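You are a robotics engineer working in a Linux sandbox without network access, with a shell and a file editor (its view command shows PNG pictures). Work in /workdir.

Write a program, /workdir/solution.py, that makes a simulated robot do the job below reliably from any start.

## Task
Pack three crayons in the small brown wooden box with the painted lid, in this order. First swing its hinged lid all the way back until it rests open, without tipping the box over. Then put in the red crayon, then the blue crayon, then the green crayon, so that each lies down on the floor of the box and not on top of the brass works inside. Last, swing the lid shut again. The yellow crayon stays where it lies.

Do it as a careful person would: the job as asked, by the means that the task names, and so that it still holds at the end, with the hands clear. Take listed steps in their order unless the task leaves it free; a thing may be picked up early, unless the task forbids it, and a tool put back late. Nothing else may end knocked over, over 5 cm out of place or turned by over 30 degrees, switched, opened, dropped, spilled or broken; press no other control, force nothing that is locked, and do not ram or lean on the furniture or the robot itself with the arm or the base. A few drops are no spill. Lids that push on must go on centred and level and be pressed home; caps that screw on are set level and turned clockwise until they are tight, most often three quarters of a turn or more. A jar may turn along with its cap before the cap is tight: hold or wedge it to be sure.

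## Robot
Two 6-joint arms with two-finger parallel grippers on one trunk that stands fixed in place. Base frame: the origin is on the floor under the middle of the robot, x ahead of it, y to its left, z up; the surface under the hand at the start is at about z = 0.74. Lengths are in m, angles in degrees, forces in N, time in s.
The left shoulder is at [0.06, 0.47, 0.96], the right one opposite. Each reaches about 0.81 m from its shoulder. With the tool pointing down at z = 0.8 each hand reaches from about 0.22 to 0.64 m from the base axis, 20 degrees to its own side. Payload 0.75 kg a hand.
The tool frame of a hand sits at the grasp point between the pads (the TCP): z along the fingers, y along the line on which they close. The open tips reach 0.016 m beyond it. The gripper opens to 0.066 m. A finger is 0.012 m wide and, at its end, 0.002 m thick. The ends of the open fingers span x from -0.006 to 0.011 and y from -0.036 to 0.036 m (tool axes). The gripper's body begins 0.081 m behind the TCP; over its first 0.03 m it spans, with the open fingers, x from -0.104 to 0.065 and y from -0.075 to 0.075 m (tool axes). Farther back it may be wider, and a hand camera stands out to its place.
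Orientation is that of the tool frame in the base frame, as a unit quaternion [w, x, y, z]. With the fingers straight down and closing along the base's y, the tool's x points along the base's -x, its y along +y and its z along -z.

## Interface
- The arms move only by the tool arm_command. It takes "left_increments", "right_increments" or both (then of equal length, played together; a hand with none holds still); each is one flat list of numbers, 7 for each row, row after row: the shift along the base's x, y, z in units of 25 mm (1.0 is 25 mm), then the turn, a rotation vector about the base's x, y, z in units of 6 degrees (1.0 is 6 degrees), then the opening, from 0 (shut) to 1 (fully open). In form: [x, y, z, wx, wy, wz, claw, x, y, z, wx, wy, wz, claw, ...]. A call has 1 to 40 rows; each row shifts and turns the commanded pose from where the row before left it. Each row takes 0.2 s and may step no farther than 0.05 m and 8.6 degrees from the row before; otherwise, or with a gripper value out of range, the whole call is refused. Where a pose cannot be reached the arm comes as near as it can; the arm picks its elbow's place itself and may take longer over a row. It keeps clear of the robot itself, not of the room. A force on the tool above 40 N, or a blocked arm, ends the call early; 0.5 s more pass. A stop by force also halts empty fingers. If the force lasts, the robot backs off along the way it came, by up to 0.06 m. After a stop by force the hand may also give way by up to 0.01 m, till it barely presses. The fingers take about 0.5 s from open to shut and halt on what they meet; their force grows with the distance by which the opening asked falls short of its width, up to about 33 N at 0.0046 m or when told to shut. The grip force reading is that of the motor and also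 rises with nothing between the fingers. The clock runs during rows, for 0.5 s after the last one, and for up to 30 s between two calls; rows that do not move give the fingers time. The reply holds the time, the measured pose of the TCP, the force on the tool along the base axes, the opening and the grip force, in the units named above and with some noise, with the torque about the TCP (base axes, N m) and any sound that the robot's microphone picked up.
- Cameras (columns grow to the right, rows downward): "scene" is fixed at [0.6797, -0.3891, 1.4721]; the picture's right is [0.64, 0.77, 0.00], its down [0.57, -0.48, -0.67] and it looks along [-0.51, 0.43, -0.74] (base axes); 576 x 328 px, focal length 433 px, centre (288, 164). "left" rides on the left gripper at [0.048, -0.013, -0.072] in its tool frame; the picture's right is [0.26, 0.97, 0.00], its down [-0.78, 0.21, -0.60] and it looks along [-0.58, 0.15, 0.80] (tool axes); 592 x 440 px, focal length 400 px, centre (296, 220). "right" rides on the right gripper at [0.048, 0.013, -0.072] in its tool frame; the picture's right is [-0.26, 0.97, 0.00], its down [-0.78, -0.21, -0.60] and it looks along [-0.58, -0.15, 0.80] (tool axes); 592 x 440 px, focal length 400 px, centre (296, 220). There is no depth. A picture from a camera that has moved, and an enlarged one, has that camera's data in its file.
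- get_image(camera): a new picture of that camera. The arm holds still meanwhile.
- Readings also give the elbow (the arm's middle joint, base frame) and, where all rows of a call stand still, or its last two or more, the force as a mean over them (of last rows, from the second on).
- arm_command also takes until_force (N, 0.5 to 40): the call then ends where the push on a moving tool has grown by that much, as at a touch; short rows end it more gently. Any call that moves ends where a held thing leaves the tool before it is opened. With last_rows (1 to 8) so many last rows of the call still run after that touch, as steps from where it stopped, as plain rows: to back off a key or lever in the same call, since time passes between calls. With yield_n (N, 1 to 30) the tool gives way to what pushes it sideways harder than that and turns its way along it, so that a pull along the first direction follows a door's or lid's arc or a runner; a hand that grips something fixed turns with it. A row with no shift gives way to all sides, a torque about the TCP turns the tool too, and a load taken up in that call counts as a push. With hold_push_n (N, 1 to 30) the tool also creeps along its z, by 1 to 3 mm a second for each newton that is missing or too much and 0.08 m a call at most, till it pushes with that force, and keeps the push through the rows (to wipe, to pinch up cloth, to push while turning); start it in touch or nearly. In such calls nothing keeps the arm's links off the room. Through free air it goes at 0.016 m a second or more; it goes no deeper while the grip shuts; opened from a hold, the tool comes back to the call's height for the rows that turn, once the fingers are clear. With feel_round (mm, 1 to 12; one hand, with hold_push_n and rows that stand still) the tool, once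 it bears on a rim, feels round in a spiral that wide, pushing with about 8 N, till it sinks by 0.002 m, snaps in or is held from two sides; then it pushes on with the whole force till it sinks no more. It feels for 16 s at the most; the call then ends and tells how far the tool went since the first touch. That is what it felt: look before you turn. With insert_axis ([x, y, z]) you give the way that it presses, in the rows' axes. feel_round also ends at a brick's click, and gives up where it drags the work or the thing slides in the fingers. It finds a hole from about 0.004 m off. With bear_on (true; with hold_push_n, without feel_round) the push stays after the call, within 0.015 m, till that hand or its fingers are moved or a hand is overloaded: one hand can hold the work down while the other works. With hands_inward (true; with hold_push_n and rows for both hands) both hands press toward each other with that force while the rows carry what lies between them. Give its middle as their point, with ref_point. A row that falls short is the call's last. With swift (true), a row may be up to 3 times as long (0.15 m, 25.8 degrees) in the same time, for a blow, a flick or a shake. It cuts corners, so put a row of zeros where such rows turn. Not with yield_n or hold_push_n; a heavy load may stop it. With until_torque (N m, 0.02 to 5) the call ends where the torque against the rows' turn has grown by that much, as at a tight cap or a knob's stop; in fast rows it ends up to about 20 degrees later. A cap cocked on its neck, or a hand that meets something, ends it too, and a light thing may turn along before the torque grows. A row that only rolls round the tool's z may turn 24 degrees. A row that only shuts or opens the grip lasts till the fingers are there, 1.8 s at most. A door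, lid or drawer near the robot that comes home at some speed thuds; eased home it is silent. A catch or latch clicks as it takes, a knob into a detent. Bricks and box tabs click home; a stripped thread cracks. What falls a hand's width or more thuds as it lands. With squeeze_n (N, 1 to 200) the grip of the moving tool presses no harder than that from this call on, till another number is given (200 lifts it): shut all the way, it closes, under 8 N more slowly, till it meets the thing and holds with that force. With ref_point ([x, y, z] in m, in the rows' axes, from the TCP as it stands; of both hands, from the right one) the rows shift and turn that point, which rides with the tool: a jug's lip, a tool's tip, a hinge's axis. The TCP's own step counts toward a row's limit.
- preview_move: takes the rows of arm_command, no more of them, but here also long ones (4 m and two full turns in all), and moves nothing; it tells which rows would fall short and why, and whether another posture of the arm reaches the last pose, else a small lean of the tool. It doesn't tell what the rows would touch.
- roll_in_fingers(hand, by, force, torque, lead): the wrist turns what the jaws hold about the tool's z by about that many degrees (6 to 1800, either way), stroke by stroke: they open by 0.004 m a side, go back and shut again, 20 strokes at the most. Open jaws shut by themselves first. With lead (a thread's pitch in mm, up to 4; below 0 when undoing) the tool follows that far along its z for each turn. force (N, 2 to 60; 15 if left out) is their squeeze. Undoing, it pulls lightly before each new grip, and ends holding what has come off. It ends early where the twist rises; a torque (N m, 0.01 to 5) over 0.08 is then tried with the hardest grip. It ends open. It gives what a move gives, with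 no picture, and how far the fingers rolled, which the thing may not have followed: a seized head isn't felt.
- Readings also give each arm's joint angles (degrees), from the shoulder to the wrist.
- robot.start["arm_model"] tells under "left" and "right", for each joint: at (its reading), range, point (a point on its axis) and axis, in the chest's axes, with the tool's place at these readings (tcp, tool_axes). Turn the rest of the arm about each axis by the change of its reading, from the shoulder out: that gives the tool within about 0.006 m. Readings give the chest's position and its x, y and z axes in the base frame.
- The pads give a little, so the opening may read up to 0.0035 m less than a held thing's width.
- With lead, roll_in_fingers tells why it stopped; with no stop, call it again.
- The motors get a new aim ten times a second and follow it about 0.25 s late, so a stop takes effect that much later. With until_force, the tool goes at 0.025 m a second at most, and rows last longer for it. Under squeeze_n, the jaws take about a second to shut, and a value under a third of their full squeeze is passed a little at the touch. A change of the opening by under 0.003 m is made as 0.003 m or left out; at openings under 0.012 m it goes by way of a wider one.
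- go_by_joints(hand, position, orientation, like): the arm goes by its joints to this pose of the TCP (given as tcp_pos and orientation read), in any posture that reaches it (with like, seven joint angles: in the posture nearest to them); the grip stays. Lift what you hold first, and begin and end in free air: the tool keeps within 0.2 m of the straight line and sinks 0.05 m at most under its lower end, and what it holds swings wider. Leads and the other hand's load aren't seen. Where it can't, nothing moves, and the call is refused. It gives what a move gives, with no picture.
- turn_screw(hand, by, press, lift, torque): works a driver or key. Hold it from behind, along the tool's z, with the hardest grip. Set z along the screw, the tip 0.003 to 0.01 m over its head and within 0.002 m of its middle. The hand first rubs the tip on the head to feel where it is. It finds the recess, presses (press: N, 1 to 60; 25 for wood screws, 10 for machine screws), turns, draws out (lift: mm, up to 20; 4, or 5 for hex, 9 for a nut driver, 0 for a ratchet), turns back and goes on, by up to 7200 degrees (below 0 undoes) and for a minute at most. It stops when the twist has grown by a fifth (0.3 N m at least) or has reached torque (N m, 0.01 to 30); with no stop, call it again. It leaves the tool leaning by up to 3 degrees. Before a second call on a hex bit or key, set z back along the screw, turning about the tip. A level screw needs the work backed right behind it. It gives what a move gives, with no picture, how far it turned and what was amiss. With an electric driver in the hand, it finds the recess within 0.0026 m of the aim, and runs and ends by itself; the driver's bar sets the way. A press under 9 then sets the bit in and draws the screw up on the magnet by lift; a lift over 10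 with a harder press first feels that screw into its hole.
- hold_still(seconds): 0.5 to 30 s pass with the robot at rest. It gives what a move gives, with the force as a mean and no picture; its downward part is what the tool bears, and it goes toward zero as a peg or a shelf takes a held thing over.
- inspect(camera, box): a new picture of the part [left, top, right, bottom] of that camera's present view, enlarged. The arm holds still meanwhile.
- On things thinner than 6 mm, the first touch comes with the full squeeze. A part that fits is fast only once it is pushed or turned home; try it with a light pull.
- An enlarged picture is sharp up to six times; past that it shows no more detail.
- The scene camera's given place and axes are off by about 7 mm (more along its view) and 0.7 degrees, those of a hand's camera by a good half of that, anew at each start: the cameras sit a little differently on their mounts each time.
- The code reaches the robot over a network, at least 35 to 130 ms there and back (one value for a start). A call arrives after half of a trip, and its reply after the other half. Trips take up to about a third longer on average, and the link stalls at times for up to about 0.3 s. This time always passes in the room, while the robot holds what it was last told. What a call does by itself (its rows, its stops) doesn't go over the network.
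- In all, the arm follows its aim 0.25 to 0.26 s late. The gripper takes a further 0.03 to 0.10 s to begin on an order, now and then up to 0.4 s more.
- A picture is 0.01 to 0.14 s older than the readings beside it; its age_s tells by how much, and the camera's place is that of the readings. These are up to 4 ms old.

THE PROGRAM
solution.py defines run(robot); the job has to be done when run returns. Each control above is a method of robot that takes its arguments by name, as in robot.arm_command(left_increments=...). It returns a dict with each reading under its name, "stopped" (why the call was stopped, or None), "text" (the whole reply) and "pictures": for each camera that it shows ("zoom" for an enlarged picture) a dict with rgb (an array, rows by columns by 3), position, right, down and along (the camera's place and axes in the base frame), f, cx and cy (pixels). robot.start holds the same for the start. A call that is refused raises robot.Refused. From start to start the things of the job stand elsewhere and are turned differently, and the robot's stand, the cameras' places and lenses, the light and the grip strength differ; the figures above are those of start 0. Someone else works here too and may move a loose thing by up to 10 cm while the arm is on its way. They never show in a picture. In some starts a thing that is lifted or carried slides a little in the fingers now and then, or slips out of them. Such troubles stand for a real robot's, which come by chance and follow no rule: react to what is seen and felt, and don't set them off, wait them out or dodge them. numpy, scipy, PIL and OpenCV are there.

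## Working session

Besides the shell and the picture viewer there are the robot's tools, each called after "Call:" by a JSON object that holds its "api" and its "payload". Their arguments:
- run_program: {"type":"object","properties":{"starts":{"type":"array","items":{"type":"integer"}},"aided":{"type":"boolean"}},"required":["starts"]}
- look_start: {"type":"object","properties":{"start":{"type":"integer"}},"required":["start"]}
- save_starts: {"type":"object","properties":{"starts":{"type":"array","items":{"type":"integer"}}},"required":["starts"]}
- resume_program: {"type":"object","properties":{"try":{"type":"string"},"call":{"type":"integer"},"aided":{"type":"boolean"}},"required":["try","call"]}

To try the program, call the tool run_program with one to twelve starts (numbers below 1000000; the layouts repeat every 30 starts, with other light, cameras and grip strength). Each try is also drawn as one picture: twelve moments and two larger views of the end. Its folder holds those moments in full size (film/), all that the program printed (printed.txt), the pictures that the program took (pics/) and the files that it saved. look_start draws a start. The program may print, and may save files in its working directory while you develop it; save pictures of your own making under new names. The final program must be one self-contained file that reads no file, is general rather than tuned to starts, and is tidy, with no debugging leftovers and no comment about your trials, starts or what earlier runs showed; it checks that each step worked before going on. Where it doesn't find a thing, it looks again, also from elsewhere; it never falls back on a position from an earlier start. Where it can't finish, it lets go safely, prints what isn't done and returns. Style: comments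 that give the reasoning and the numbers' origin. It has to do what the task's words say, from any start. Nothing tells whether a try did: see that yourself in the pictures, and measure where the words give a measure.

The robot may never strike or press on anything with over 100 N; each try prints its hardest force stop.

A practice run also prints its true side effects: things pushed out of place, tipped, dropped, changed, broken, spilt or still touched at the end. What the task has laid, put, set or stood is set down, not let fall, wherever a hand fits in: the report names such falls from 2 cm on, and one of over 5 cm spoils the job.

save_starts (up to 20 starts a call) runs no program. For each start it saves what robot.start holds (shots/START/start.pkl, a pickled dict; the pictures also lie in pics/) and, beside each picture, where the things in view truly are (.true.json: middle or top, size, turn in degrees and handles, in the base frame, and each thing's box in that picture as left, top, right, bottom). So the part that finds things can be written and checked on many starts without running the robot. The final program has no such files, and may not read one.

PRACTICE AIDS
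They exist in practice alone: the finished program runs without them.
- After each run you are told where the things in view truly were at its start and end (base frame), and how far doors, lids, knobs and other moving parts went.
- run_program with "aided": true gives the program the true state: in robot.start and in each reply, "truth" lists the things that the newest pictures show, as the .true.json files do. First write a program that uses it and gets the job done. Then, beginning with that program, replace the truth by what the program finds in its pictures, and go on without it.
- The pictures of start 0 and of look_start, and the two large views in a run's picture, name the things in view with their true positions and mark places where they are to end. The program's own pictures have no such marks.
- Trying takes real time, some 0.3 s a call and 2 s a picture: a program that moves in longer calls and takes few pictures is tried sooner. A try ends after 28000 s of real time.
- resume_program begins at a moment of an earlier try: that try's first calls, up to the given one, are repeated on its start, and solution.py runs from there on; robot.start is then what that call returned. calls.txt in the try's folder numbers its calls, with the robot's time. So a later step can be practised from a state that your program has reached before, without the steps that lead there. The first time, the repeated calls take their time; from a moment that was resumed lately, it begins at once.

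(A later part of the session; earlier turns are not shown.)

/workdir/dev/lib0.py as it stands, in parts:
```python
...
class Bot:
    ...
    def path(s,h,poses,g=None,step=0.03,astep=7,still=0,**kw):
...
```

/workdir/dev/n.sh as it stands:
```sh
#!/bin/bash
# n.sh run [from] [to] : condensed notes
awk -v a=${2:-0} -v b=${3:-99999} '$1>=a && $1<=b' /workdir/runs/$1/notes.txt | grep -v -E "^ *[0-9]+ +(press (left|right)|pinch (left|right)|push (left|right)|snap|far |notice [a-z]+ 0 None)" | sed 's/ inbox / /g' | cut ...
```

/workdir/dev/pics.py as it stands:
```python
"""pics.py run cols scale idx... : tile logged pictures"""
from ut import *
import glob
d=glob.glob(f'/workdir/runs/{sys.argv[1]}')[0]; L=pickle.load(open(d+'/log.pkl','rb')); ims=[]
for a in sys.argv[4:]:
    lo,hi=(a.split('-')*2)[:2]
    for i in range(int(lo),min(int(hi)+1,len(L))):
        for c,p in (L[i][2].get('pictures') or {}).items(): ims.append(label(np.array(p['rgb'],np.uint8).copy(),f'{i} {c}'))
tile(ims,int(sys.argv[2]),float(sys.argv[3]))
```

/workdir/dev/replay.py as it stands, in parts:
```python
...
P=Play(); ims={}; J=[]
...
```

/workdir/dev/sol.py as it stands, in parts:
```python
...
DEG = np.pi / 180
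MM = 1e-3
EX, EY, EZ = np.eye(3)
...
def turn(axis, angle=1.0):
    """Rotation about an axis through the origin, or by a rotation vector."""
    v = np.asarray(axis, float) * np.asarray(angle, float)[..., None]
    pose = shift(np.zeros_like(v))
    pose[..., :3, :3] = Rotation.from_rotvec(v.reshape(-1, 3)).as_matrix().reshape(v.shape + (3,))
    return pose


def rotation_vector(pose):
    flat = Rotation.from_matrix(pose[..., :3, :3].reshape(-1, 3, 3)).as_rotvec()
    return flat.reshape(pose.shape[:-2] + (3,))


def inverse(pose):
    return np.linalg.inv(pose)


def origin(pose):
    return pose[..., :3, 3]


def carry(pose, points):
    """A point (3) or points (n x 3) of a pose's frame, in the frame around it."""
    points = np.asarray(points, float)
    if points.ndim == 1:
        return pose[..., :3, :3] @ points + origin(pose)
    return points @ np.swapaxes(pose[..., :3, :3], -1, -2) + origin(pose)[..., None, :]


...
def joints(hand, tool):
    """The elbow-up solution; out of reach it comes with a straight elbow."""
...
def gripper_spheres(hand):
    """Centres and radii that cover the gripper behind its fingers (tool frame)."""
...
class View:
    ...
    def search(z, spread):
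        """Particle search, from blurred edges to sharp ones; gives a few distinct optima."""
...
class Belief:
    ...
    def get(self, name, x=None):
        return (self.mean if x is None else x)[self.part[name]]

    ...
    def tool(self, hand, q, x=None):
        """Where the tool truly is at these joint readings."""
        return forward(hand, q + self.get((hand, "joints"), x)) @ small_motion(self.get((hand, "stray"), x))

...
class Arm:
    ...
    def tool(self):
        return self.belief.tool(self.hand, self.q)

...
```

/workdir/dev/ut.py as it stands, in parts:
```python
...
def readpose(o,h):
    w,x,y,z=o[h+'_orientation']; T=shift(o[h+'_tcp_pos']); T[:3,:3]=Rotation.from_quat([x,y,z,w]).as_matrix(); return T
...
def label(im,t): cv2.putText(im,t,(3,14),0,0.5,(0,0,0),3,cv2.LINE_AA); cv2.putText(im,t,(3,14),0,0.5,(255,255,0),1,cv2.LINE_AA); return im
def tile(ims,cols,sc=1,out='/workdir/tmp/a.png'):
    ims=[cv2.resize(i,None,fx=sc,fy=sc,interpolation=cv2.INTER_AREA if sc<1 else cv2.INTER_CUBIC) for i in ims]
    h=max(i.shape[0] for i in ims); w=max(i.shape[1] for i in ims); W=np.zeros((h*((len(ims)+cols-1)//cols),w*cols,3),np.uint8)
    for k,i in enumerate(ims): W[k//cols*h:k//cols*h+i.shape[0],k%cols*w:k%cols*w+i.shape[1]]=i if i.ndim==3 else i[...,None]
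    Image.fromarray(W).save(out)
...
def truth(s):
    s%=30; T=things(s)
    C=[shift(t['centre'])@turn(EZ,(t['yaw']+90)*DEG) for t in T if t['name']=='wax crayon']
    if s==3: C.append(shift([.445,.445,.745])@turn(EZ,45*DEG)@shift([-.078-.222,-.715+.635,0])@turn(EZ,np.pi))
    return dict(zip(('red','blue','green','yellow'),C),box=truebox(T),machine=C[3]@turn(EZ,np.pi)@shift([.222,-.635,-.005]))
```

```bash
cd /workdir; for s in 4 6 7 8 9; do grep -B1 "Done: pack" runs/024_start$s/notes.txt | grep "in box" | sed 's/err.*true/ true/' | cut -c1-110; done; W=130 dev/n.sh 024_start7 | grep -B5 "Setback" | grep -v notice | head -14;  W=140 dev/n.sh 024_start3 | grep -v -E "notice|hold|on table|hover|down miss|grip 0|press 2" | sed 's/(left hand): the//; s/ (the readings.*//'
```

```text
 79 in box red 0.991 inbox [-4 40.8 24.3 178 3.1]  true inbox [-4 39 25] z [20 31]
110 in box blue 1 inbox [-6.7 -41.2 26.6 -180 -0.4]  true inbox [-6 -41 25] z [20 31]
171 in box green 1 inbox [-65.8 -2.2 26.7 -90.5 1.2]  true inbox [-67 -1 25] z [20 31]
 72 in box red 0.95 inbox [12.2 39.9 23.6 178 3.2]  true inbox [12 39 25] z [20 31]
104 in box blue 1 inbox [-11.9 -41.7 27.9 -180 -0.5]  true inbox [-11 -41 25] z [20 31]
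185 in box green 1 inbox [-65.8 -1.5 24.3 -90.2 2.1]  true inbox [-66 -2 25] z [20 31]
126 in box red 0.953 inbox [0.7 41 23.7 0.1 1.3]  true inbox [1 41 25] z [20 31]
156 in box blue 1 inbox [7.5 -42.2 26.4 -1.1 1.6]  true inbox [7 -42 25] z [20 31]
209 in box green 1 inbox [65.8 -1 26.1 -89.6 0.4]  true inbox [66 0 25] z [20 31]
 76 in box red 0.908 inbox [0.5 41.1 27.8 -180 -1.6]  true inbox [2 41 25] z [20 31]
105 in box blue 1 inbox [-6.4 -41.1 23.1 180 2.6]  true inbox [-7 -41 25] z [20 31]
164 in box green 1 inbox [-66.5 -2.1 24.2 -90.5 1.8]  true inbox [-67 -2 25] z [20 31]
 76 in box red 0.988 inbox [3.5 -41 27.9 -0.5 1.6]  true inbox [2 -40 25] z [20 31]
126 in box blue 1 inbox [-3.6 38.6 27 2.6 1]  true inbox [-4 39 25] z [20 31]
188 in box green 1 inbox [66.3 0.9 24.7 -89.8 1.3]  true inbox [66 1 25] z [20 31]
 45 direct red 2.16 left front [-0.926 -15.9 -31.9] 7.86
 47 relay 0.849 left left [-0.693 -12.8 -4.73] 7.27 [0.35 0.226 0.745 -2.82 -0]
 50 hover 0 [283 108 5 -117 -0] err [-5.3 6.8 0] yaw -6 dip -0/0
 50 ## Setback: the red crayon is not where it was
--
 55 direct red 2.52 left front [-0.459 -16.6 -31.7] 8.82
 57 relay 1.12 left left [-0.509 -13.1 -4.25] 7.85 [0.35 0.227 0.745 0.383 -0]
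 59 hover 0 [285 110 5 -117 0] err [-7.7 5 0] yaw -6 dip 0/0
 59 ## Setback: the red crayon is not where it was
--
 64 direct red 2.51 left front [-0.505 -16.6 -31.8] 9.32
 66 relay 1.11 left left [-0.443 -12.7 -3.88] 8.03 [0.348 0.225 0.745 -2.82 -0]
 68 hover 0 [286 108 5 -117 -0] err [-8.1 6.4 0] yaw -6 dip -0/0
 68 ## Setback: the red crayon is not where it was
  7 locate box 1.86 [0.948 0.952 0 0]
 10 track left 0.917 box [642 161 -5] lid 0.0 /[-0] err [-1.4 -6.8] -0.1
 12 track left 0.928 box [642 162 -5] lid -0.1 /[-0] err [-1.6 -5.7] -0.1
 12 machine[0.895 -0.111 49.1]
 12 plan_pinch left 1.28 -0.0718 55
 15 track scene 0.956 box [642 163 -5] lid 0.1 /[-0] err [-1.3 -4.8] 0.1
 17 track scene 0.941 box [642 164 -5] lid 0.1 /[-0] err [-1.3 -4.6] 0.2
 18 track left 0.645 box [642 164 -5] lid 0.1 /[-0] err [-1.3 -4.4] 0.1
 23 tab width 0.0367 miss [-0.4 0.5 -1.4] 0.9 F [-10 7.6 -0.7]
 30 track left 0 box [642 164 -5] lid 0.1 /[47.8] err [5.1 -55.8] 24.1
 32 locate box 0.552 [0.648]
 34 track left 0.809 box [662 213 -28] lid 48.4 /[47.8] err [-1.5 -3.1] 0.6
 36 track left 0.776 box [662 213 -28] lid 48.4 /[47.8] err [-1.8 -3.5] 0.9
 36 plan_push left 0.0992 48.4 100
 38 ## Lid: stopped in row 10  arm was blocked; the commanded pose is now the measured one
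 43 track left 0.907 box [662 213 -28] lid 48.5 /[47.8] err [-1.3 -3.4] 0.6
 44 ## Setback: stopped in row 10  force on the tool passed its limit at 40 N
 45 plan_push left 0.101 48.5 100
 49 track scene 0.822 box [663 213 -28] lid 48.3 /[47.8] err [-0.5 -2.9] 0.9
 51 track scene 0.795 box [663 213 -28] lid 48.3 /[47.8] err [-0.5 -2.9] 0.9
 55 pushed miss [1.6 -0.1 1.2] 0.5 F [-12.8 1.7 0.9]
 59 track left 0.842 box [663 213 -28] lid 98.6 /[99.9] err [-1 -2.6] 0.6
 61 track left 0.791 box [664 213 -29] lid 98.9 /[99.9] err [0.2 -2.6] 0.1
 61 ## Done: open the lid
 64 direct red 266 left far end [-1 42 -35] 1.54
 66 relay 0.372 right left [-0.58 7.33 -23.9] 0.772 [0.397 0.0163 0.745 0.296 -0]
 79 laid miss [1.3 1.7 -0.3] 0.6 F [-12.3 -20 6.9]
 85 direct red 0.435 left front [-0.438 9.59 -35] -1.38
 94 entry 0.374 [0.68 45.3 0.506 46.7]
 96 track scene 0.631 box [664 213 -29] lid 98.8 /[99.9] err [0.2 -1.8] 0.3
 98 track scene 0.572 box [664 213 -29] lid 98.8 /[99.9] err [0.1 -1.8] 0.4
 99 track left 0.698 box [664 214 -29] lid 98.8 /[99.9] err [-0.8 -1.5] 0.4
102 track left 0.571 box [664 214 -29] lid 98.8 /[99.9] err [-0.9 -1.4] 0.4
103 inserted box [664 214 -29] lid 98.8 /[100] err [-0.9 -1.4] 0.4 [-14 -40 61.4 -180 46] err [-1.9 0.7 3.4] yaw 1 dip 46/49 true [-13 -41 5
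110 track left 0.919 box [663 215 -28] lid 98.9 /[100] err [-1.5 -0.7] 0.6
112 track left 0.717 box [664 215 -28] lid 98.9 /[100] err [-1.2 -0.3] 0.7
112 in box red 1 [-4.3 -40.7 25.7 -179 0.9] err [-0.2 0.4 0.7] yaw 0 dip 1/0 true [-5 -41 25] z [20 31]
112 ## Done: pack the red crayon
114 direct blue 0.421 left rear [-0.732 4.48 -35] -0.0233
124 entry 0.423 [-0.703 42.7 -30.5 47.7]
126 track scene 0.702 box [664 214 -28] lid 98.6 /[100] err [-0.6 -1.3] 0.6
128 track scene 0.557 box [664 214 -28] lid 98.7 /[100] err [-0.7 -1.3] 0.6
129 track left 0.865 box [664 214 -28] lid 98.7 /[100] err [-0.6 -1.2] 0.6
134 track left 0 box [664 214 -28] lid 98.7 /[100] err [-0.6 -1.2] 0.6
135 inserted box [664 214 -28] lid 98.7 /[100] err [-0.6 -1.2] 0.6 [-14.1 36.5 58.9 176 42.7] err [-2.2 -2 -1.1] yaw -22 dip 43/51 true [-14
142 track left 0.838 box [664 215 -28] lid 99.2 /[100] err [-1.1 -0.7] 0.6
144 track left 0.771 box [664 215 -28] lid 99.2 /[100] err [-0.8 -0.3] 0.7
144 in box blue 1 [1.5 42.4 24 179 4.8] err [-0.4 0.7 -1] yaw 0 dip 5/0 true [1 42 25] z [20 31]
144 ## Done: pack the blue crayon
148 direct green 1.73 left far end [-0.896 9.55 -35] -18.7
150 relay 0.181 right left [-1 8.41 -24.3] -0.0066 [0.382 0.0395 0.745 0.606 -0]
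165 laid miss [0.2 0.2 -0.5] 0.3 F [-11.5 -18.9 5.7]
171 direct green 0.711 left far end [-0.584 4.59 -35] -1.02
181 entry 0.665 [0.682 44.8 5.51 47.1]
183 track scene 0.675 box [664 214 -28] lid 98.5 /[100] err [-0.4 -1.3] 0.6
185 track scene 0.649 box [664 214 -28] lid 98.5 /[100] err [-0.3 -1.4] 0.5
186 track left 1 box [664 214 -28] lid 98.5 /[100] err [-0.4 -1.4] 0.6
189 track left 0.96 box [664 214 -28] lid 98.5 /[100] err [-0.5 -1.3] 0.6
190 inserted box [664 214 -28] lid 98.5 /[100] err [-0.5 -1.3] 0.6 [-67.4 -9.4 56.1 -89.9 45] err [-1.8 -1.1 0.1] yaw 4 dip 45/44 true [-67 
197 track left 0.942 box [664 215 -29] lid 98.6 /[100] err [-0.7 -0.8] 0.4
199 track left 0.849 box [664 215 -29] lid 99.0 /[100] err [-0.7 -0.6] 0.4
199 in box green 1 [-66.3 -3.4 42.1 -90.8 21.3] err [0.2 -1.4 0.1] yaw -0 dip 21/22 true [-68 -3 42] z [20 63]
203 track scene 0.696 box [664 214 -29] lid 99.6 /[100] err [-0.6 -1.4] 0.4
205 track scene 0.698 box [664 214 -29] lid 99.7 /[100] err [-0.5 -1.6] 0.4
224 track left 0.939 box [663 213 -28] lid 99.8 /[100] err [-0.2 -1.9] -0.3
226 track left 0.797 box [662 213 -28] lid 100.2 /[100] err [-0.6 -2.2] -0.3
226 in box green 1 [-66.3 -1.9 23 -90.7 4.6] err [-1.8 -1.9 -2] yaw 0 dip 5/0 true [-66 -1 25] z [20 31]
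226 ## Done: pack the green crayon
226 plan_push left 0.0806 100 0
230 track scene 0.643 box [663 213 -28] lid 100.0 /[100] err [-0.4 -2] -0.4
231 ## Lid: stopped in row 4  force on the tool passed its limit at 40 N
235 track left 0.897 box [663 214 -28] lid 100.7 /[100] err [-0.5 -1.9] -0.4
237 track left 0.944 box [662 214 -28] lid 100.5 /[100] err [-0.9 -2] -0.4
237 plan_push left 0.0812 101 0
239 ## Lid: stopped in row 3  force on the tool passed its limit at 40 N
243 track left 0.934 box [662 213 -28] lid 100.9 /[100] err [-0.7 -2.4] -0.3
245 track left 0.8 box [663 213 -29] lid 100.6 /[100] err [0.4 -2.6] -0.7
245 plan_push left 0.0787 101 0
247 ## Lid: stopped in row 10  force on the tool passed its limit at 40 N
251 track left 0.903 box [662 213 -28] lid 101.0 /[100] err [-0.3 -2.6] -0.3
252 ## Setback: stopped in row 9  arm was blocked; the commanded pose is now the measured one
253 plan_push left 0.0862 101 0
255 ## Lid: stopped in row 4  force on the tool passed its limit at 40 N
259 track left 0.851 box [663 213 -28] lid -6.1 /[100] err [-0.3 -2.3] -0.4
261 track left 0.598 box [662 214 -28] lid -6.2 /[100] err [-0.8 -1.8] 0.3
261 ## Done: shut the lid
```

View /workdir/runs/024_start3/film.png

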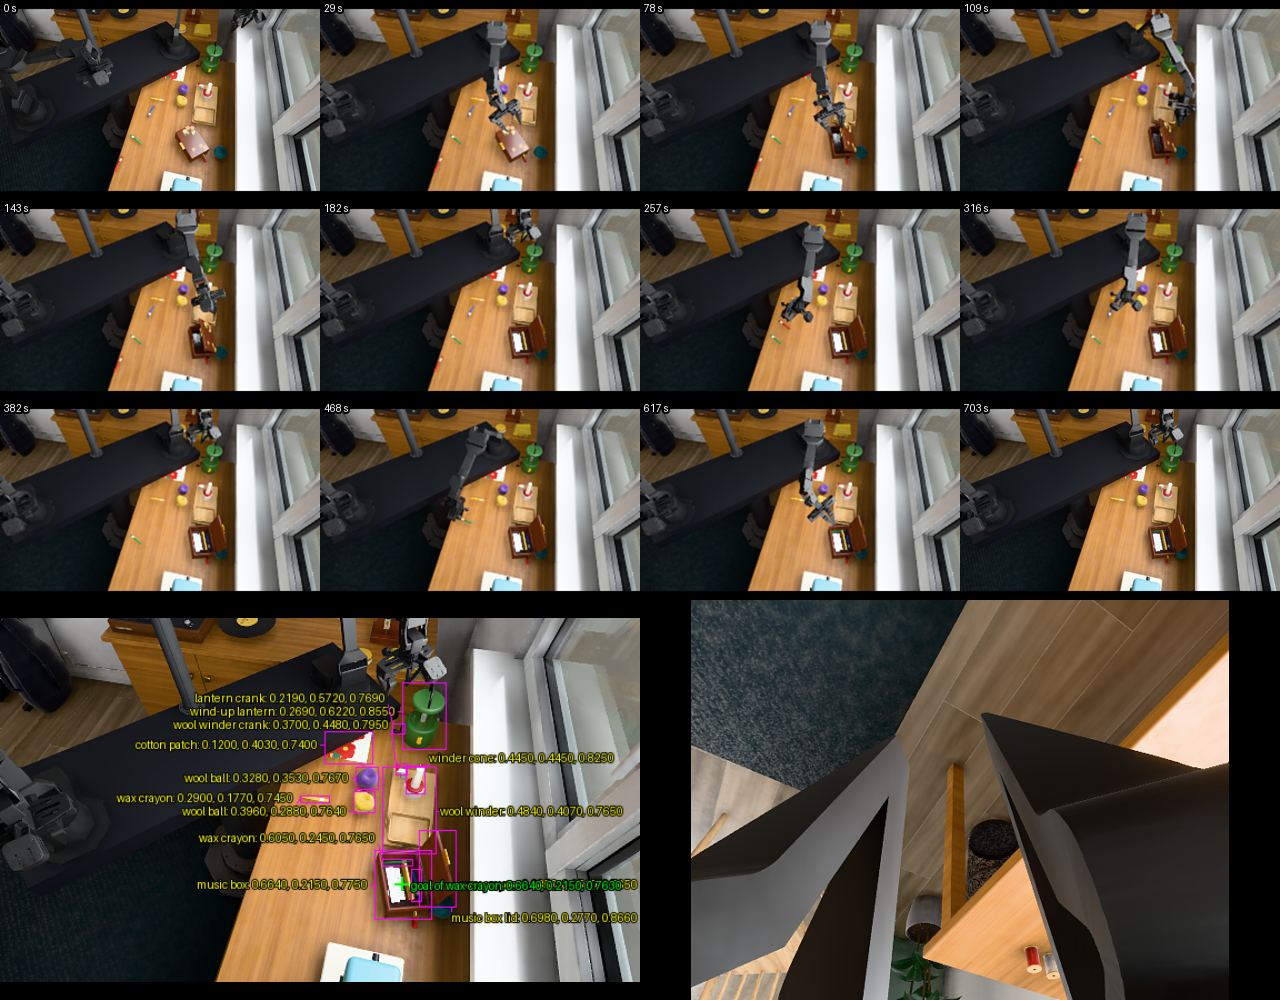

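```bash
cd /workdir/dev; cat > tl.py <<'E'
from ut import *
d='/workdir/runs/'+sys.argv[1]; h=sys.argv[2]; L=pickle.load(open(d+'/log.pkl','rb'))
for i in eval(sys.argv[3]):
    n,kw,o=L[i]
    if h+'_tcp_pos' not in o or n in('get_image','inspect'): continue
    T=readpose(o,h); print(i,n[:3],len(kw.get(h+'_increments',()))//7,(origin(T)/MM).round(),'z',T[:3,2].round(2),(joints(h,T)/DEG).round(),'F',np.round(o[h+'_contact_force']),o[h+'_grip_width'],'STOP' if o['stopped'] else '',[l for l in o['text'].split('\n') if 'sound' in l or 'heard' in l] or '')
E
python tl.py 024_start3 left '[*range(22,47),*range(227,241),246,247,252,255]'; python pics.py '024_start3' 3 0.6 18-34
```

```text
22 arm 4 [637.  94. 820.] z [ 0.48 -0.28 -0.83] [-34.  59.  46.   2.  42.  48.] F [11. -7. -2.] 0.0601  
23 arm 4 [636.  94. 819.] z [ 0.48 -0.28 -0.83] [-34.  59.  46.   3.  41.  48.] F [-10.   8.  -1.] 0.0367  
24 arm 40 [637. 127. 897.] z [ 0.19 -0.7  -0.69] [-21.  55.  44. -43.  58.  81.] F [-28.   8.   0.] 0.0361  
25 arm 14 [642. 159. 920.] z [ 0.08 -0.84 -0.54] [-14.  59.  39. -57.  70.  89.] F [-14.   2.   0.] 0.0364  
26 arm 4 [642. 159. 920.] z [ 0.08 -0.83 -0.55] [-14.  58.  39. -57.  70.  89.] F [-3.  2. -1.] 0.0603  
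27 arm 7 [639. 189. 943.] z [ 0.08 -0.83 -0.55] [-12.  53.  44. -57.  72.  91.] F [32. -8. -2.] 0.0603  
28 arm 28 [636. 163. 959.] z [ 0.65 -0.02 -0.76] [-34.  41.  57.  27.  50. 136.] F [ 25. -17.  -0.] 0.0603  
29 arm 4 [636. 163. 958.] z [ 0.65 -0.02 -0.76] [-34.  41.  57.  27.  50. 136.] F [-11.   8.  -5.] 0.066  
31 arm 35 [ 302.  419. 1089.] z [-0.    0.01 -1.  ] [-12. -21. 106.   0.  95. -12.] F [12. -4.  6.] 0.066  
33 arm 21 [662. 225. 968.] z [ 0.57 -0.37 -0.73] [ -19.   35.   65.  -15.   38. -142.] F [-19.   8.  -0.] 0.066  
35 arm 8 [672. 287. 932.] z [ 0.52 -0.55 -0.65] [  -8.   38.   72.  -48.   39. -140.] F [  6. -12.   9.] 0.066  
37 arm 4 [672. 286. 934.] z [ 0.52 -0.55 -0.65] [  -8.   38.   71.  -48.   39. -140.] F [-1. -0.  0.] 0.0  
38 arm 40 [643. 270. 928.] z [ 0.4  -0.49 -0.77] [ -11.   36.   70.  -34.   47. -121.] F [ 4. -2.  7.] 0.0 STOP 
39 arm 7 [626. 285. 947.] z [ 0.39 -0.5  -0.78] [ -10.   32.   74.  -34.   48. -121.] F [ 21. -14.  -7.] 0.0  
40 go_ 0 [625. 285. 947.] z [ 0.39 -0.5  -0.78] [ -10.   32.   74.  -34.   49. -121.] F [-5.  0. -2.] 0.0  
41 arm 6 [656. 213. 993.] z [ 0.58 -0.47 -0.67] [ -19.   33.   68.  -26.   36. -123.] F [-19.   7.  -1.] 0.0  
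42 arm 4 [655. 213. 991.] z [ 0.57 -0.47 -0.67] [ -19.   33.   68.  -26.   36. -123.] F [-6.  0. -4.] 0.0658  
44 arm 10 [ 672.  240. 1007.] z [ 0.48 -0.67 -0.57] [ -11.   37.   61.  -49.   48. -138.] F [ 1. -0. -0.] 0.0658 STOP 
45 go_ 0 [ 672.  240. 1006.] z [ 0.48 -0.67 -0.58] [ -11.   37.   61.  -49.   48. -138.] F [ 6. -2.  1.] 0.0658  
46 arm 4 [ 672.  241. 1006.] z [ 0.47 -0.66 -0.58] [ -11.   37.   60.  -49.   49. -139.] F [-9.  1. -3.] 0.0  
227 arm 4 [607. 171. 966.] z [ 0.77  0.29 -0.57] [-42.  40.  63.  57.  60. 122.] F [-3.  3. -1.] 0.0  
228 arm 40 [649. 279. 996.] z [ 0.39 -0.43 -0.82] [-12.  35.  57. -23.  60. -15.] F [-23.   4.  -4.] 0.0  
229 arm 8 [ 676.  311. 1017.] z [ 0.46 -0.55 -0.7 ] [ -5.  37.  55. -37.  58. -37.] F [-13. -13.  13.] 0.0  
231 arm 6 [ 676.  312. 1014.] z [ 0.48 -0.54 -0.69] [ -5.  36.  58. -37.  55. -37.] F [-17.   1.  -5.] 0.0 STOP 
232 go_ 0 [ 677.  312. 1017.] z [ 0.48 -0.54 -0.69] [ -5.  36.  57. -37.  55. -37.] F [ 7. -1.  1.] 0.0  
233 arm 18 [ 663.  241. 1002.] z [ 0.59 -0.41 -0.7 ] [ -17.   32.   66.  -20.   40. -147.] F [25. -7.  1.] 0.0  
234 arm 4 [ 663.  241. 1001.] z [ 0.59 -0.41 -0.7 ] [ -17.   32.   66.  -20.   40. -147.] F [-5.  2. -3.] 0.0655  
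236 arm 9 [ 659.  282. 1029.] z [ 0.64 -0.62 -0.45] [  -8.   26.   80.  -66.   35. -128.] F [  9. -26.   7.] 0.0655  
238 arm 5 [ 658.  281. 1029.] z [ 0.64 -0.62 -0.45] [  -8.   26.   80.  -66.   35. -127.] F [ 9. -1.  3.] 0.0  
239 arm 27 [ 656.  275. 1028.] z [ 0.6  -0.65 -0.47] [  -8.   27.   78.  -64.   38. -121.] F [ 8. -2.  2.] 0.0 STOP 
240 go_ 0 [ 656.  275. 1028.] z [ 0.6  -0.65 -0.47] [  -8.   27.   78.  -64.   38. -121.] F [ 8. -0.  1.] 0.0  
246 arm 5 [ 667.  303. 1040.] z [ 0.68 -0.59 -0.43] [  -6.   26.   79.  -66.   35. -126.] F [ 2.  1. -0.] 0.0  
247 arm 29 [ 673.  311. 1024.] z [ 0.61 -0.61 -0.51] [  -4.   30.   73.  -57.   42. -104.] F [12. -1.  3.] 0.0 STOP 
252 arm 9 [ 654.  277. 1012.] z [ 0.64 -0.6  -0.48] [  -9.   26.   82.  -66.   33. -123.] F [-5. -0. -2.] 0.066 STOP 
255 arm 39 [ 654.  274. 1011.] z [ 0.62 -0.62 -0.49] [  -9.   27.   81.  -64.   35. -116.] F [12. -1.  2.] 0.0 STOP 
```

View /workdir/tmp/a.png

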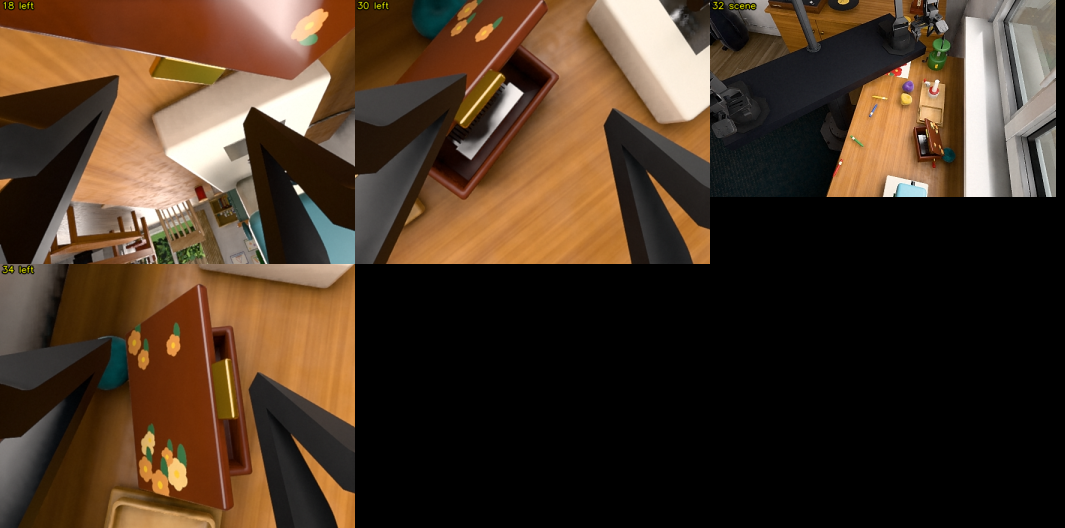

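```bash
cd /workdir; cp solution.py dev/stub.py; cat > dev/redo.py <<'E'
"""replays logged calls in chunks with zoom pictures and truth"""
from ut import *
import harness
def redo(robot,run,calls,chunk=40,box=None,names=('music box','music box lid')):
    L=pickle.load(open(f'/workdir/runs/{run}/log.pkl','rb')); ims=[]
    box=box or [e[1]['box'] for e in L if e[0]=='inspect'][0]
    def shot(t):
        o=robot.inspect(camera='scene',box=box); ims.append(label(np.ascontiguousarray(cv2.resize(np.asarray(o['pictures']['zoom']['rgb'],np.uint8),(400,400))),t))
        print(t,*[f"{x['centre']} {x.get('yaw')} {x.get('tilt')}" if 'now' not in x else x['now'] for x in o['truth'] if x['name'] in names])
    shot('start')
    for i in calls:
        n,k,_=L[i]
        if n!='arm_command': continue
        key=[x for x in k if 'incr' in x][0]; rows=np.reshape(k[key],(-1,7))
        for a in range(0,len(rows),chunk):
            robot.arm_command(**{**k,key:rows[a:a+chunk].ravel().tolist()}); shot(f'{i}:{a}')
    tile(ims,4,.8)
E
cat > solution.py <<'E'
import sys; sys.path.insert(0,'/workdir/dev')
from redo import redo
def run(robot): redo(robot,'024_start3',range(23,29),14)
E
grep -h machine runs/02[234]*/notes.txt
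```

```text
 11 machine[0.536 -0.322 -4.31] true [0.552, -0.315, 0.876] 0.0
 11 machine[0.603 -0.361 0.953] true [0.602, -0.365, 0.876] 0.0
 11 machine[0.556 -0.418 -2.52]
 11 machine[0.604 -0.361 1.68] true [0.602, -0.365, 0.876] 0.0
 11 machine[0.609 -0.358 -1.27] true [0.603, -0.365, 0.876] 0.0
173 machine[0.611 -0.359 -0.757] true [0.603, -0.365, 0.876] 0.0
 12 machine[0.895 -0.111 49.1]
 11 machine[0.604 -0.361 1.45] true [0.602, -0.365, 0.876] 0.0
176 machine[0.604 -0.361 1.13] true [0.602, -0.365, 0.876] 0.0
 11 machine[0.605 -0.378 -2.98]
 11 machine[0.55 -0.321 -0.871] true [0.552, -0.315, 0.876] 0.0
 12 machine[0.5 -0.321 -0.659] true [0.502, -0.315, 0.876] 0.0
 11 machine[0.558 -0.406 -5.9]
 35 machine[0.559 -0.405 -6.39]
```

Call:
{"api": "resume_program", "payload": {"try": "024_start3", "call": 22, "aided": true}}

```text
start 3: the program ran to its end; ended at 81 s after 19 calls; force stops 0; side effects: music box was pushed out of place; picture: runs/025_start3/film.png
truly, at the start (base frame, m): music box lid middle [0.644, 0.166, 0.816], turned to -0.0 degrees (shut 0.0, open 100.0); wax crayon middle [0.522, -0.209, 0.745], turned -145.0 degrees; music box middle [0.644, 0.168, 0.775], turned -5.0 degrees; wax crayon middle [0.343, 0.101, 0.745], turned 32.0 degrees; wax crayon middle [0.455, -0.066, 0.745], turned -73.0 degrees; wind-up lantern middle [0.269, 0.622, 0.855], turned -45.0 degrees; lantern crank middle [0.219, 0.572, 0.769], turned to -0.0 degrees (shut 0.0, open 360.0); wool winder crank middle [0.37, 0.448, 0.795], turned to 0.0 degrees (shut 0.0, open 360.0); winder cone middle [0.445, 0.445, 0.825], turned to 0.0 degrees (shut 0.0, open 360.0)
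truly, at the end (base frame, m): music box lid middle [0.674, 0.234, 0.857], turned to 48.9 degrees (shut 0.0, open 100.0); wax crayon middle [0.522, -0.209, 0.745], turned -145.0 degrees; music box middle [0.664, 0.215, 0.775], turned -28.0 degrees; wax crayon middle [0.343, 0.101, 0.745], turned 32.0 degrees; wax crayon middle [0.455, -0.066, 0.745], turned -73.0 degrees; music box barrel middle [0.672, 0.231, 0.778], turned to 0.0 degrees (shut 0.0, open 360.0); music box crank middle [0.757, 0.185, 0.769], turned to 0.0 degrees (shut 0.0, open 360.0); wool ball middle [0.764, 0.267, 0.767], turned 135.0 degrees; presser foot middle [0.803, 0.004, 0.858], slid to 0.0003 (shut 0.0, open 0.016); wool ball middle [0.396, 0.288, 0.764], turned 136.0 degrees; wool winder middle [0.484, 0.407, 0.765], turned -45.0 degrees; winder cone middle [0.445, 0.445, 0.825], turned to 0.0 degrees (shut 0.0, open 360.0); wax crayon middle [0.29, 0.177, 0.745], turned 135.0 degrees; wool winder crank middle [0.37, 0.448, 0.795], turned to 0.0 degrees (shut 0.0, open 360.0); sewing machine middle [0.896, -0.115, 0.876], turned -45.0 degrees
truly, parts that move: music box lid turns from 0 (shut) to 100 (open) degrees: -0 at the start, -0 to 56.9 on the way, 48.9 at the end; lantern crank turns from 0 (shut) to 360 (open) degrees: -0 at the start, -0 to -0 on the way, -0 at the end; wool winder crank turns from 0 (shut) to 360 (open) degrees: 0 at the start, 0 to 0 on the way, 0 at the end; winder cone turns from 0 (shut) to 360 (open) degrees: 0 at the start, 0 to 0 on the way, 0 at the end; music box crank turns from 0 (shut) to 360 (open) degrees: -0 at the start, -0 to -0 on the way, 0 at the end; presser foot slides from 0 (shut) to 16 (open) mm: 0.3 at the start, 0.3 to 0.3 on the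 way, 0.3 at the end; sewing needle bar slides from 0 (shut) to 22 (open) mm: 0.4 at the start, 0.4 to 0.4 on the way, 0.4 at the end; music box barrel turns from 0 (shut) to 360 (open) degrees: 0 at the start, 0 to 0 on the way, 0 at the end
start -0.0 [0.644, 0.168, 0.775] -5.0 0
23:0 -0.0 [0.644, 0.168, 0.775] -6.0 0
24:0 14.8 [0.642, 0.168, 0.775] -6.0 0
24:14 31.6 [0.643, 0.166, 0.775] -5.0 0
24:28 42.2 [0.642, 0.168, 0.775] -6.0 0
25:0 56.9 [0.644, 0.175, 0.776] -11.0 0
26:0 56.6 [0.644, 0.175, 0.775] -11.0 0
27:0 56.5 [0.644, 0.175, 0.775] -11.0 0
28:0 38.7 [0.661, 0.214, 0.775] -28.0 0
28:14 48.9 [0.664, 0.215, 0.775] -28.0 0
```

View /workdir/tmp/a.png

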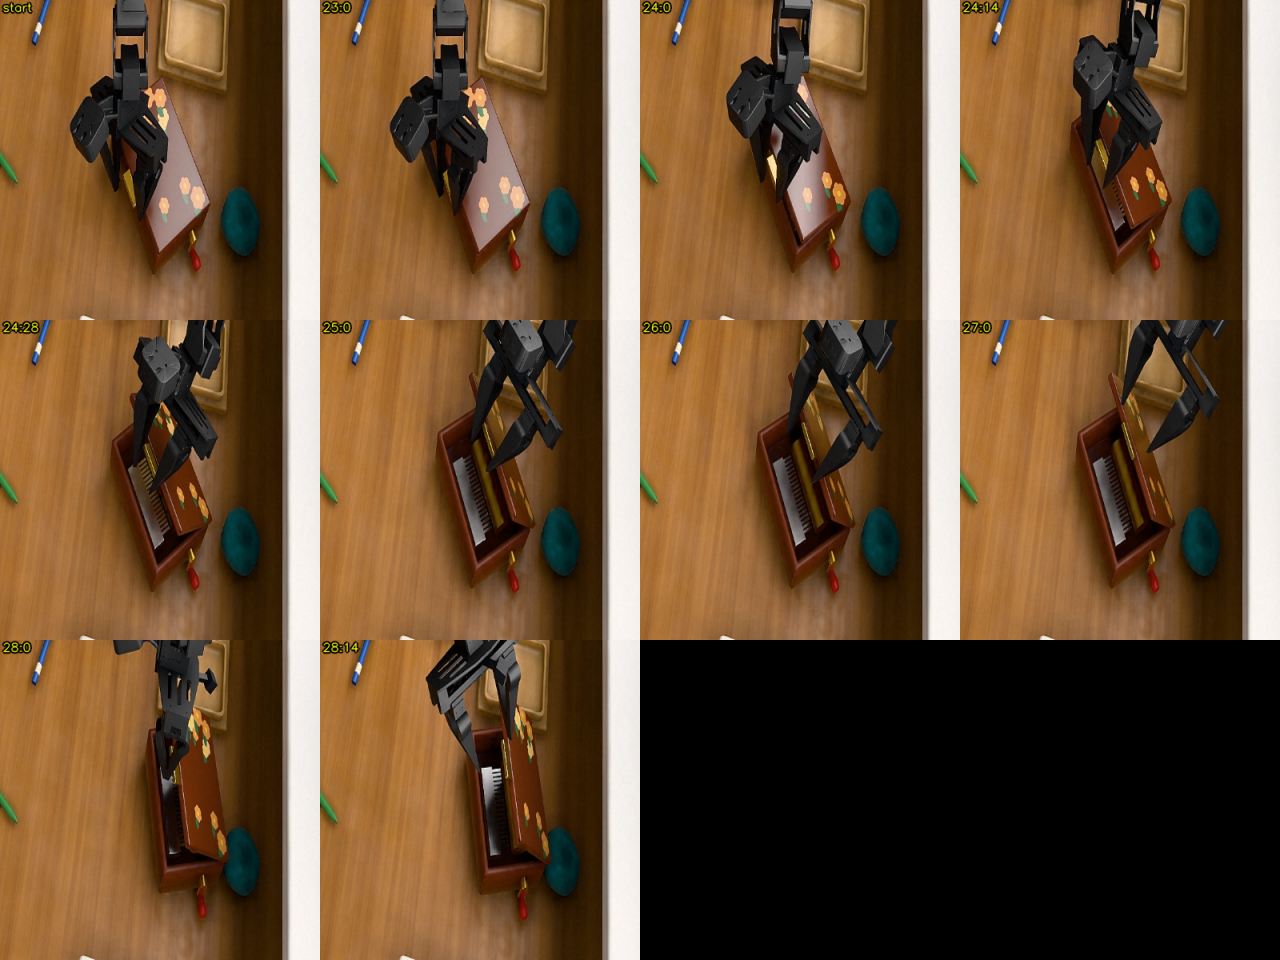

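```bash
cd /workdir/dev; cp stub.py ../solution.py; cat > t0.py <<'E'
from ut import *
import glob
L=pickle.load(open('/workdir/runs/024_start3/log.pkl','rb')); S=pickle.load(open('/workdir/runs/024_start3/states.pkl','rb')); B=S[max(S)]['belief']; M=truth(3)['machine']
sp=gripper_spheres('left')
for i in (35,38,44,229,231,236,239,246,247,252,255):
    q=joints('left',readpose(L[i][2],'left')); T=inverse(M)@B.tool('left',q); P=carry(T,sp[:,:3]); k=(P[:,0]+sp[:,3]).argmax()
    print(i,sp[k]/MM,((P[k]+sp[k,3]*EX)/MM).round())
for s in range(30):
    tr=truth(s); print(s,(origin(tr['machine'])[:2]/MM).round(),round(rotation_vector(tr['machine'])[2]/DEG),(origin(inverse(tr['machine'])@tr['box'])[:2]/MM).round(),end=' | ')
E
python t0.py; python replay.py 024_start7 3 0.6 45 50 59 2>&1 | tail -1
```

```text
35 [  30.  -60. -110.    2.] [199. 525. 261.]
38 [ -18.  -60. -110.    2.] [166. 526. 262.]
44 [  30.  -60. -110.    2.] [177. 485. 332.]
229 [ -76.    0. -112.   31.] [262. 532. 352.]
231 [ -76.    0. -112.   31.] [261. 537. 348.]
236 [ 30. -60. -83.   2.] [182. 523. 326.]
239 [  30.  -60. -110.    2.] [180. 536. 347.]
246 [ 30. -60. -83.   2.] [199. 535. 338.]
247 [ -8. -47. -96.  16.] [209. 544. 329.]
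252 [ 30. -60. -83.   2.] [174. 521. 316.]
255 [  30.  -60. -110.    2.] [173. 536. 336.]
0 [ 552. -315.] 0 [-97. 346.] | 1 [ 602. -365.] 0 [-80. 353.] | 2 [ 552. -415.] 0 [-126.  409.] | 3 [ 895. -116.] 45 [ 23. 378.] | 4 [ 602. -365.] 0 [-155.  448.] | 5 [ 602. -365.] 0 [-116.  433.] | 6 [ 602. -365.] 0 [-97. 361.] | 7 [ 552. -315.] 0 [-22. 333.] | 8 [ 502. -315.] 0 [-46. 379.] | 9 [ 552. -415.] 0 [ 35. 397.] | 10 [ 502. -365.] 0 [ 25. 292.] | 11 [ 602. -365.] 0 [-108.  477.] | 12 [ 502. -365.] 0 [ 44. 392.] | 13 [ 602. -465.] 0 [-34. 349.] | 14 [ 552. -415.] 0 [ 20. 349.] | 15 [ 552. -315.] 0 [ 32. 313.] | 16 [ 552. -315.] 0 [ 20. 310.] | 17 [ 552. -365.] 0 [ 32. 316.] | 18 [ 502. -465.] 0 [-73. 401.] | 19 [ 552. -415.] 0 [-52. 411.] | 20 [ 602. -365.] 0 [-154.  366.] | 21 [ 552. -315.] 0 [-21. 312.] | 22 [ 552. -315.] 0 [-123.  418.] | 23 [ 602. -365.] 0 [-51. 374.] | 24 [ 552. -315.] 0 [-55. 362.] | 25 [ 602. -265.] 0 [-34. 327.] | 26 [ 502. -265.] 0 [-19. 371.] | 27 [ 602. -365.] 0 [-113.  304.] | 28 [ 552. -365.] 0 [-115.  400.] | 29 [ 502. -415.] 0 [-133.  357.] | calls 62 cpu 72
```

View /workdir/tmp/a.png

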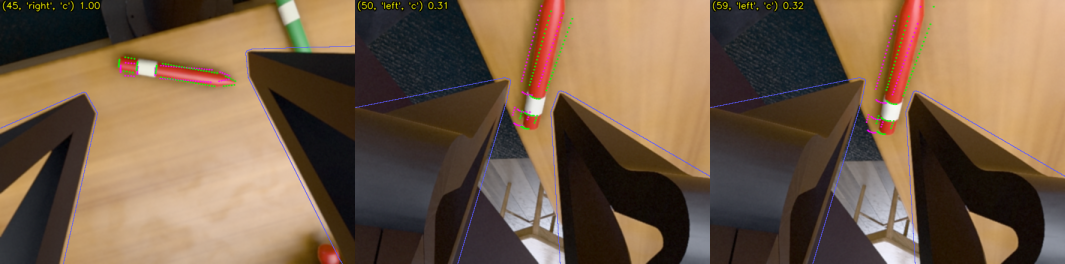

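```bash
cd /workdir/dev; cat > t0.py <<'E'
from ut import *
import re
L=pickle.load(open('/workdir/runs/024_start3/log.pkl','rb')); S=pickle.load(open('/workdir/runs/024_start3/states.pkl','rb')); B=S[max(S)]['belief']; M=truth(3)['machine']
sp=gripper_spheres('left')
for i in (38,44,231,239,247,252,255):
    A=readpose(L[i-1][2],'left'); n=int(re.search(r'row (\d+)',L[i][2]['stopped'])[1]); o=[]
    for r in np.reshape(L[i][1]['left_increments'],(-1,7))[:n]:
        p=origin(A)+r[:3]*.025; A=turn(r[3:6]*6*DEG)@A; A[:3,3]=p
        T=inverse(M)@B.tool('left',joints('left',A)); P=carry(T,sp[:,:3]); k=(P[:,0]+sp[:,3]).argmax(); o.append(((P[k]+sp[k,3]*EX)/MM).round())
    print(i,sp[k]/MM,*o[-4:])
E
python t0.py
```

```text
38 [ -76.    0. -112.   31.] [149. 513. 305.] [143. 508. 312.] [137. 502. 319.] [135. 559. 276.]Traceback (most recent call last):
  File "/workdir/dev/t0.py", line 6, in <module>
    A=readpose(L[i-1][2],'left'); n=int(re.search(r'row (\d+)',L[i][2]['stopped'])[1]); o=[]
  File "/workdir/dev/ut.py", line 8, in readpose
    w,x,y,z=o[h+'_orientation']; T=shift(o[h+'_tcp_pos']); T[:3,:3]=Rotation.from_quat([x,y,z,w]).as_matrix(); return T
            ~^^^^^^^^^^^^^^^^^^
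KeyError: 'left_orientation'
```

```bash
cd /workdir/dev; sed -i "s/A=readpose(L\[i-1\]\[2\],'left');/A=readpose([e[2] for e in L[:i] if 'left_orientation' in e[2]][-1],'left');/; s/print(i,sp\[k\]\/MM,\*o\[-4:\])/print(i,n,o[-1],(joints('left',A)\/DEG).round(),[l[60:] for l in L[i][2]['text'].split('\\\\n') if 'stopped' in l][0][:200])/" t0.py; python t0.py
```

```text
38 10 [135. 559. 276.] [ -16.   31.   70.  -29.   46. -107.] anded pose is now the measured one
44 10 [241. 527. 275.] [  -4.   42.   61.  -51.   49. -139.] its limit at 40 N (the readings are from after the stop); the commanded pose is now the measured one
231 4 [267. 545. 285.] [ -5.  38.  64. -37.  51. -36.] ts limit at 40 N (the readings are from after the stop); the commanded pose is now the measured one
239 3 [200. 539. 345.] [  -6.   29.   76.  -61.   38. -113.] ts limit at 40 N (the readings are from after the stop); the commanded pose is now the measured one
247 10 [225. 533. 324.] [ -3.  31.  71. -54.  41. -89.] its limit at 40 N (the readings are from after the stop); the commanded pose is now the measured one
252 9 [241. 577. 293.] [  -1.   28.   83.  -67.   33. -124.] nded pose is now the measured one
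255 4 [195. 535. 298.] [ -6.  29.  79. -63.  35. -96.] ts limit at 40 N (the readings are from after the stop); the commanded pose is now the measured one
```

```bash
cd /workdir; cat > solution.py <<'E'
import sys; sys.path.insert(0,'/workdir/dev')
from ut import *
def run(robot):
    L=pickle.load(open('/workdir/runs/024_start3/log.pkl','rb')); ims=[]
    rows=np.reshape(L[38][1]['left_increments'],(-1,7))
    for a in range(0,14,2):
        o=robot.arm_command(left_increments=rows[a:a+2].ravel().tolist()); print(a,o['left_joint angles'],o['left_contact_force'],o['left_moment'],(o['stopped'] or '')[:70])
        if a%4==0: ims.append(np.asarray(robot.inspect(camera='scene',box=[310,60,480,230])['pictures']['zoom']['rgb'],np.uint8))
    tile([cv2.resize(i,(400,400)) for i in ims],4,1)
E
```

```text
(no output)
```

Call:
{"api": "resume_program", "payload": {"try": "024_start3", "call": 37}}

```text
start 3: the program ran to its end; ended at 117 s after 11 calls; force stops 0; side effects: music box was pushed out of place; picture: runs/026_start3/film.png
truly, at the start (base frame, m): music box lid middle [0.644, 0.166, 0.816], turned to -0.0 degrees (shut 0.0, open 100.0); wax crayon middle [0.522, -0.209, 0.745], turned -145.0 degrees; music box middle [0.644, 0.168, 0.775], turned -5.0 degrees; wax crayon middle [0.343, 0.101, 0.745], turned 32.0 degrees; wax crayon middle [0.455, -0.066, 0.745], turned -73.0 degrees; wind-up lantern middle [0.269, 0.622, 0.855], turned -45.0 degrees; lantern crank middle [0.219, 0.572, 0.769], turned to -0.0 degrees (shut 0.0, open 360.0); wool winder crank middle [0.37, 0.448, 0.795], turned to 0.0 degrees (shut 0.0, open 360.0); winder cone middle [0.445, 0.445, 0.825], turned to 0.0 degrees (shut 0.0, open 360.0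)
truly, at the end (base frame, m): music box lid middle [0.675, 0.234, 0.857], turned to 47.8 degrees (shut 0.0, open 100.0); wax crayon middle [0.522, -0.209, 0.745], turned -145.0 degrees; music box middle [0.665, 0.215, 0.775], turned -29.0 degrees; wax crayon middle [0.343, 0.101, 0.745], turned 32.0 degrees; wax crayon middle [0.455, -0.066, 0.745], turned -73.0 degrees; music box barrel middle [0.673, 0.231, 0.778], turned to 0.0 degrees (shut 0.0, open 360.0); wool ball middle [0.764, 0.267, 0.767], turned 135.0 degrees; music box crank middle [0.758, 0.185, 0.769], turned to 0.0 degrees (shut 0.0, open 360.0); wool winder middle [0.484, 0.407, 0.765], turned -45.0 degrees; winder cone middle [0.445, 0.445, 0.825], turned to 0.0 degrees (shut 0.0, open 360.0); wool ball middle [0.396, 0.288, 0.764], turned 136.0 degrees; presser foot middle [0.803, 0.004, 0.858], slid to 0.0003 (shut 0.0, open 0.016); wool winder crank middle [0.37, 0.448, 0.795], turned to 0.0 degrees (shut 0.0, open 360.0); wool ball middle [0.328, 0.353, 0.767], turned 135.0 degrees; wax crayon middle [0.29, 0.177, 0.745], turned 135.0 degrees
truly, parts that move: music box lid turns from 0 (shut) to 100 (open) degrees: -0 at the start, -0 to 58.2 on the way, 47.8 at the end; lantern crank turns from 0 (shut) to 360 (open) degrees: -0 at the start, -0 to -0 on the way, -0 at the end; wool winder crank turns from 0 (shut) to 360 (open) degrees: 0 at the start, 0 to 0 on the way, 0 at the end; winder cone turns from 0 (shut) to 360 (open) degrees: 0 at the start, 0 to 0 on the way, 0 at the end; music box crank turns from 0 (shut) to 360 (open) degrees: 0 at the start, 0 to 0 on the way, 0 at the end; presser foot slides from 0 (shut) to 16 (open) mm: 0.3 at the start, 0.3 to 0.3 on the way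, 0.3 at the end; music box barrel turns from 0 (shut) to 360 (open) degrees: 0 at the start, 0 to 0 on the way, 0 at the end
0 [9.4, 37.2, 0.0, 71.2, 44.3, 40.6, 134.9] [3.7, 0.2, -13.0] [-0.8, -0.41, 0.42] 
2 [10.1, 37.2, 0.0, 70.9, 40.4, 43.0, 130.3] [-2.8, 4.5, -19.0] [-1.76, -0.17, 0.51] 
4 [10.3, 37.2, 0.0, 70.9, 37.2, 44.3, 125.8] [4.6, 8.0, -22.2] [-2.95, 0.17, 0.55] 
6 [11.4, 36.2, 0.0, 70.5, 34.1, 45.8, 120.9] [1.0, -4.9, 6.1] [0.52, -0.34, 0.2] stopped in row 2 (left hand): the arm was blocked (hand on something o
8 [12.1, 36.2, 0.0, 70.8, 29.9, 46.2, 115.3] [9.6, -0.9, 1.6] [-0.1, -0.13, 0.07] 
10 [13.6, 36.2, 0.0, 71.7, 25.8, 46.2, 109.5] [17.5, -3.7, -4.5] [-0.11, -0.29, 0.2] 
12 [15.3, 35.0, 0.0, 72.4, 21.1, 46.4, 103.8] [21.6, -4.3, -4.2] [-0.13, -0.16, 0.11]
```

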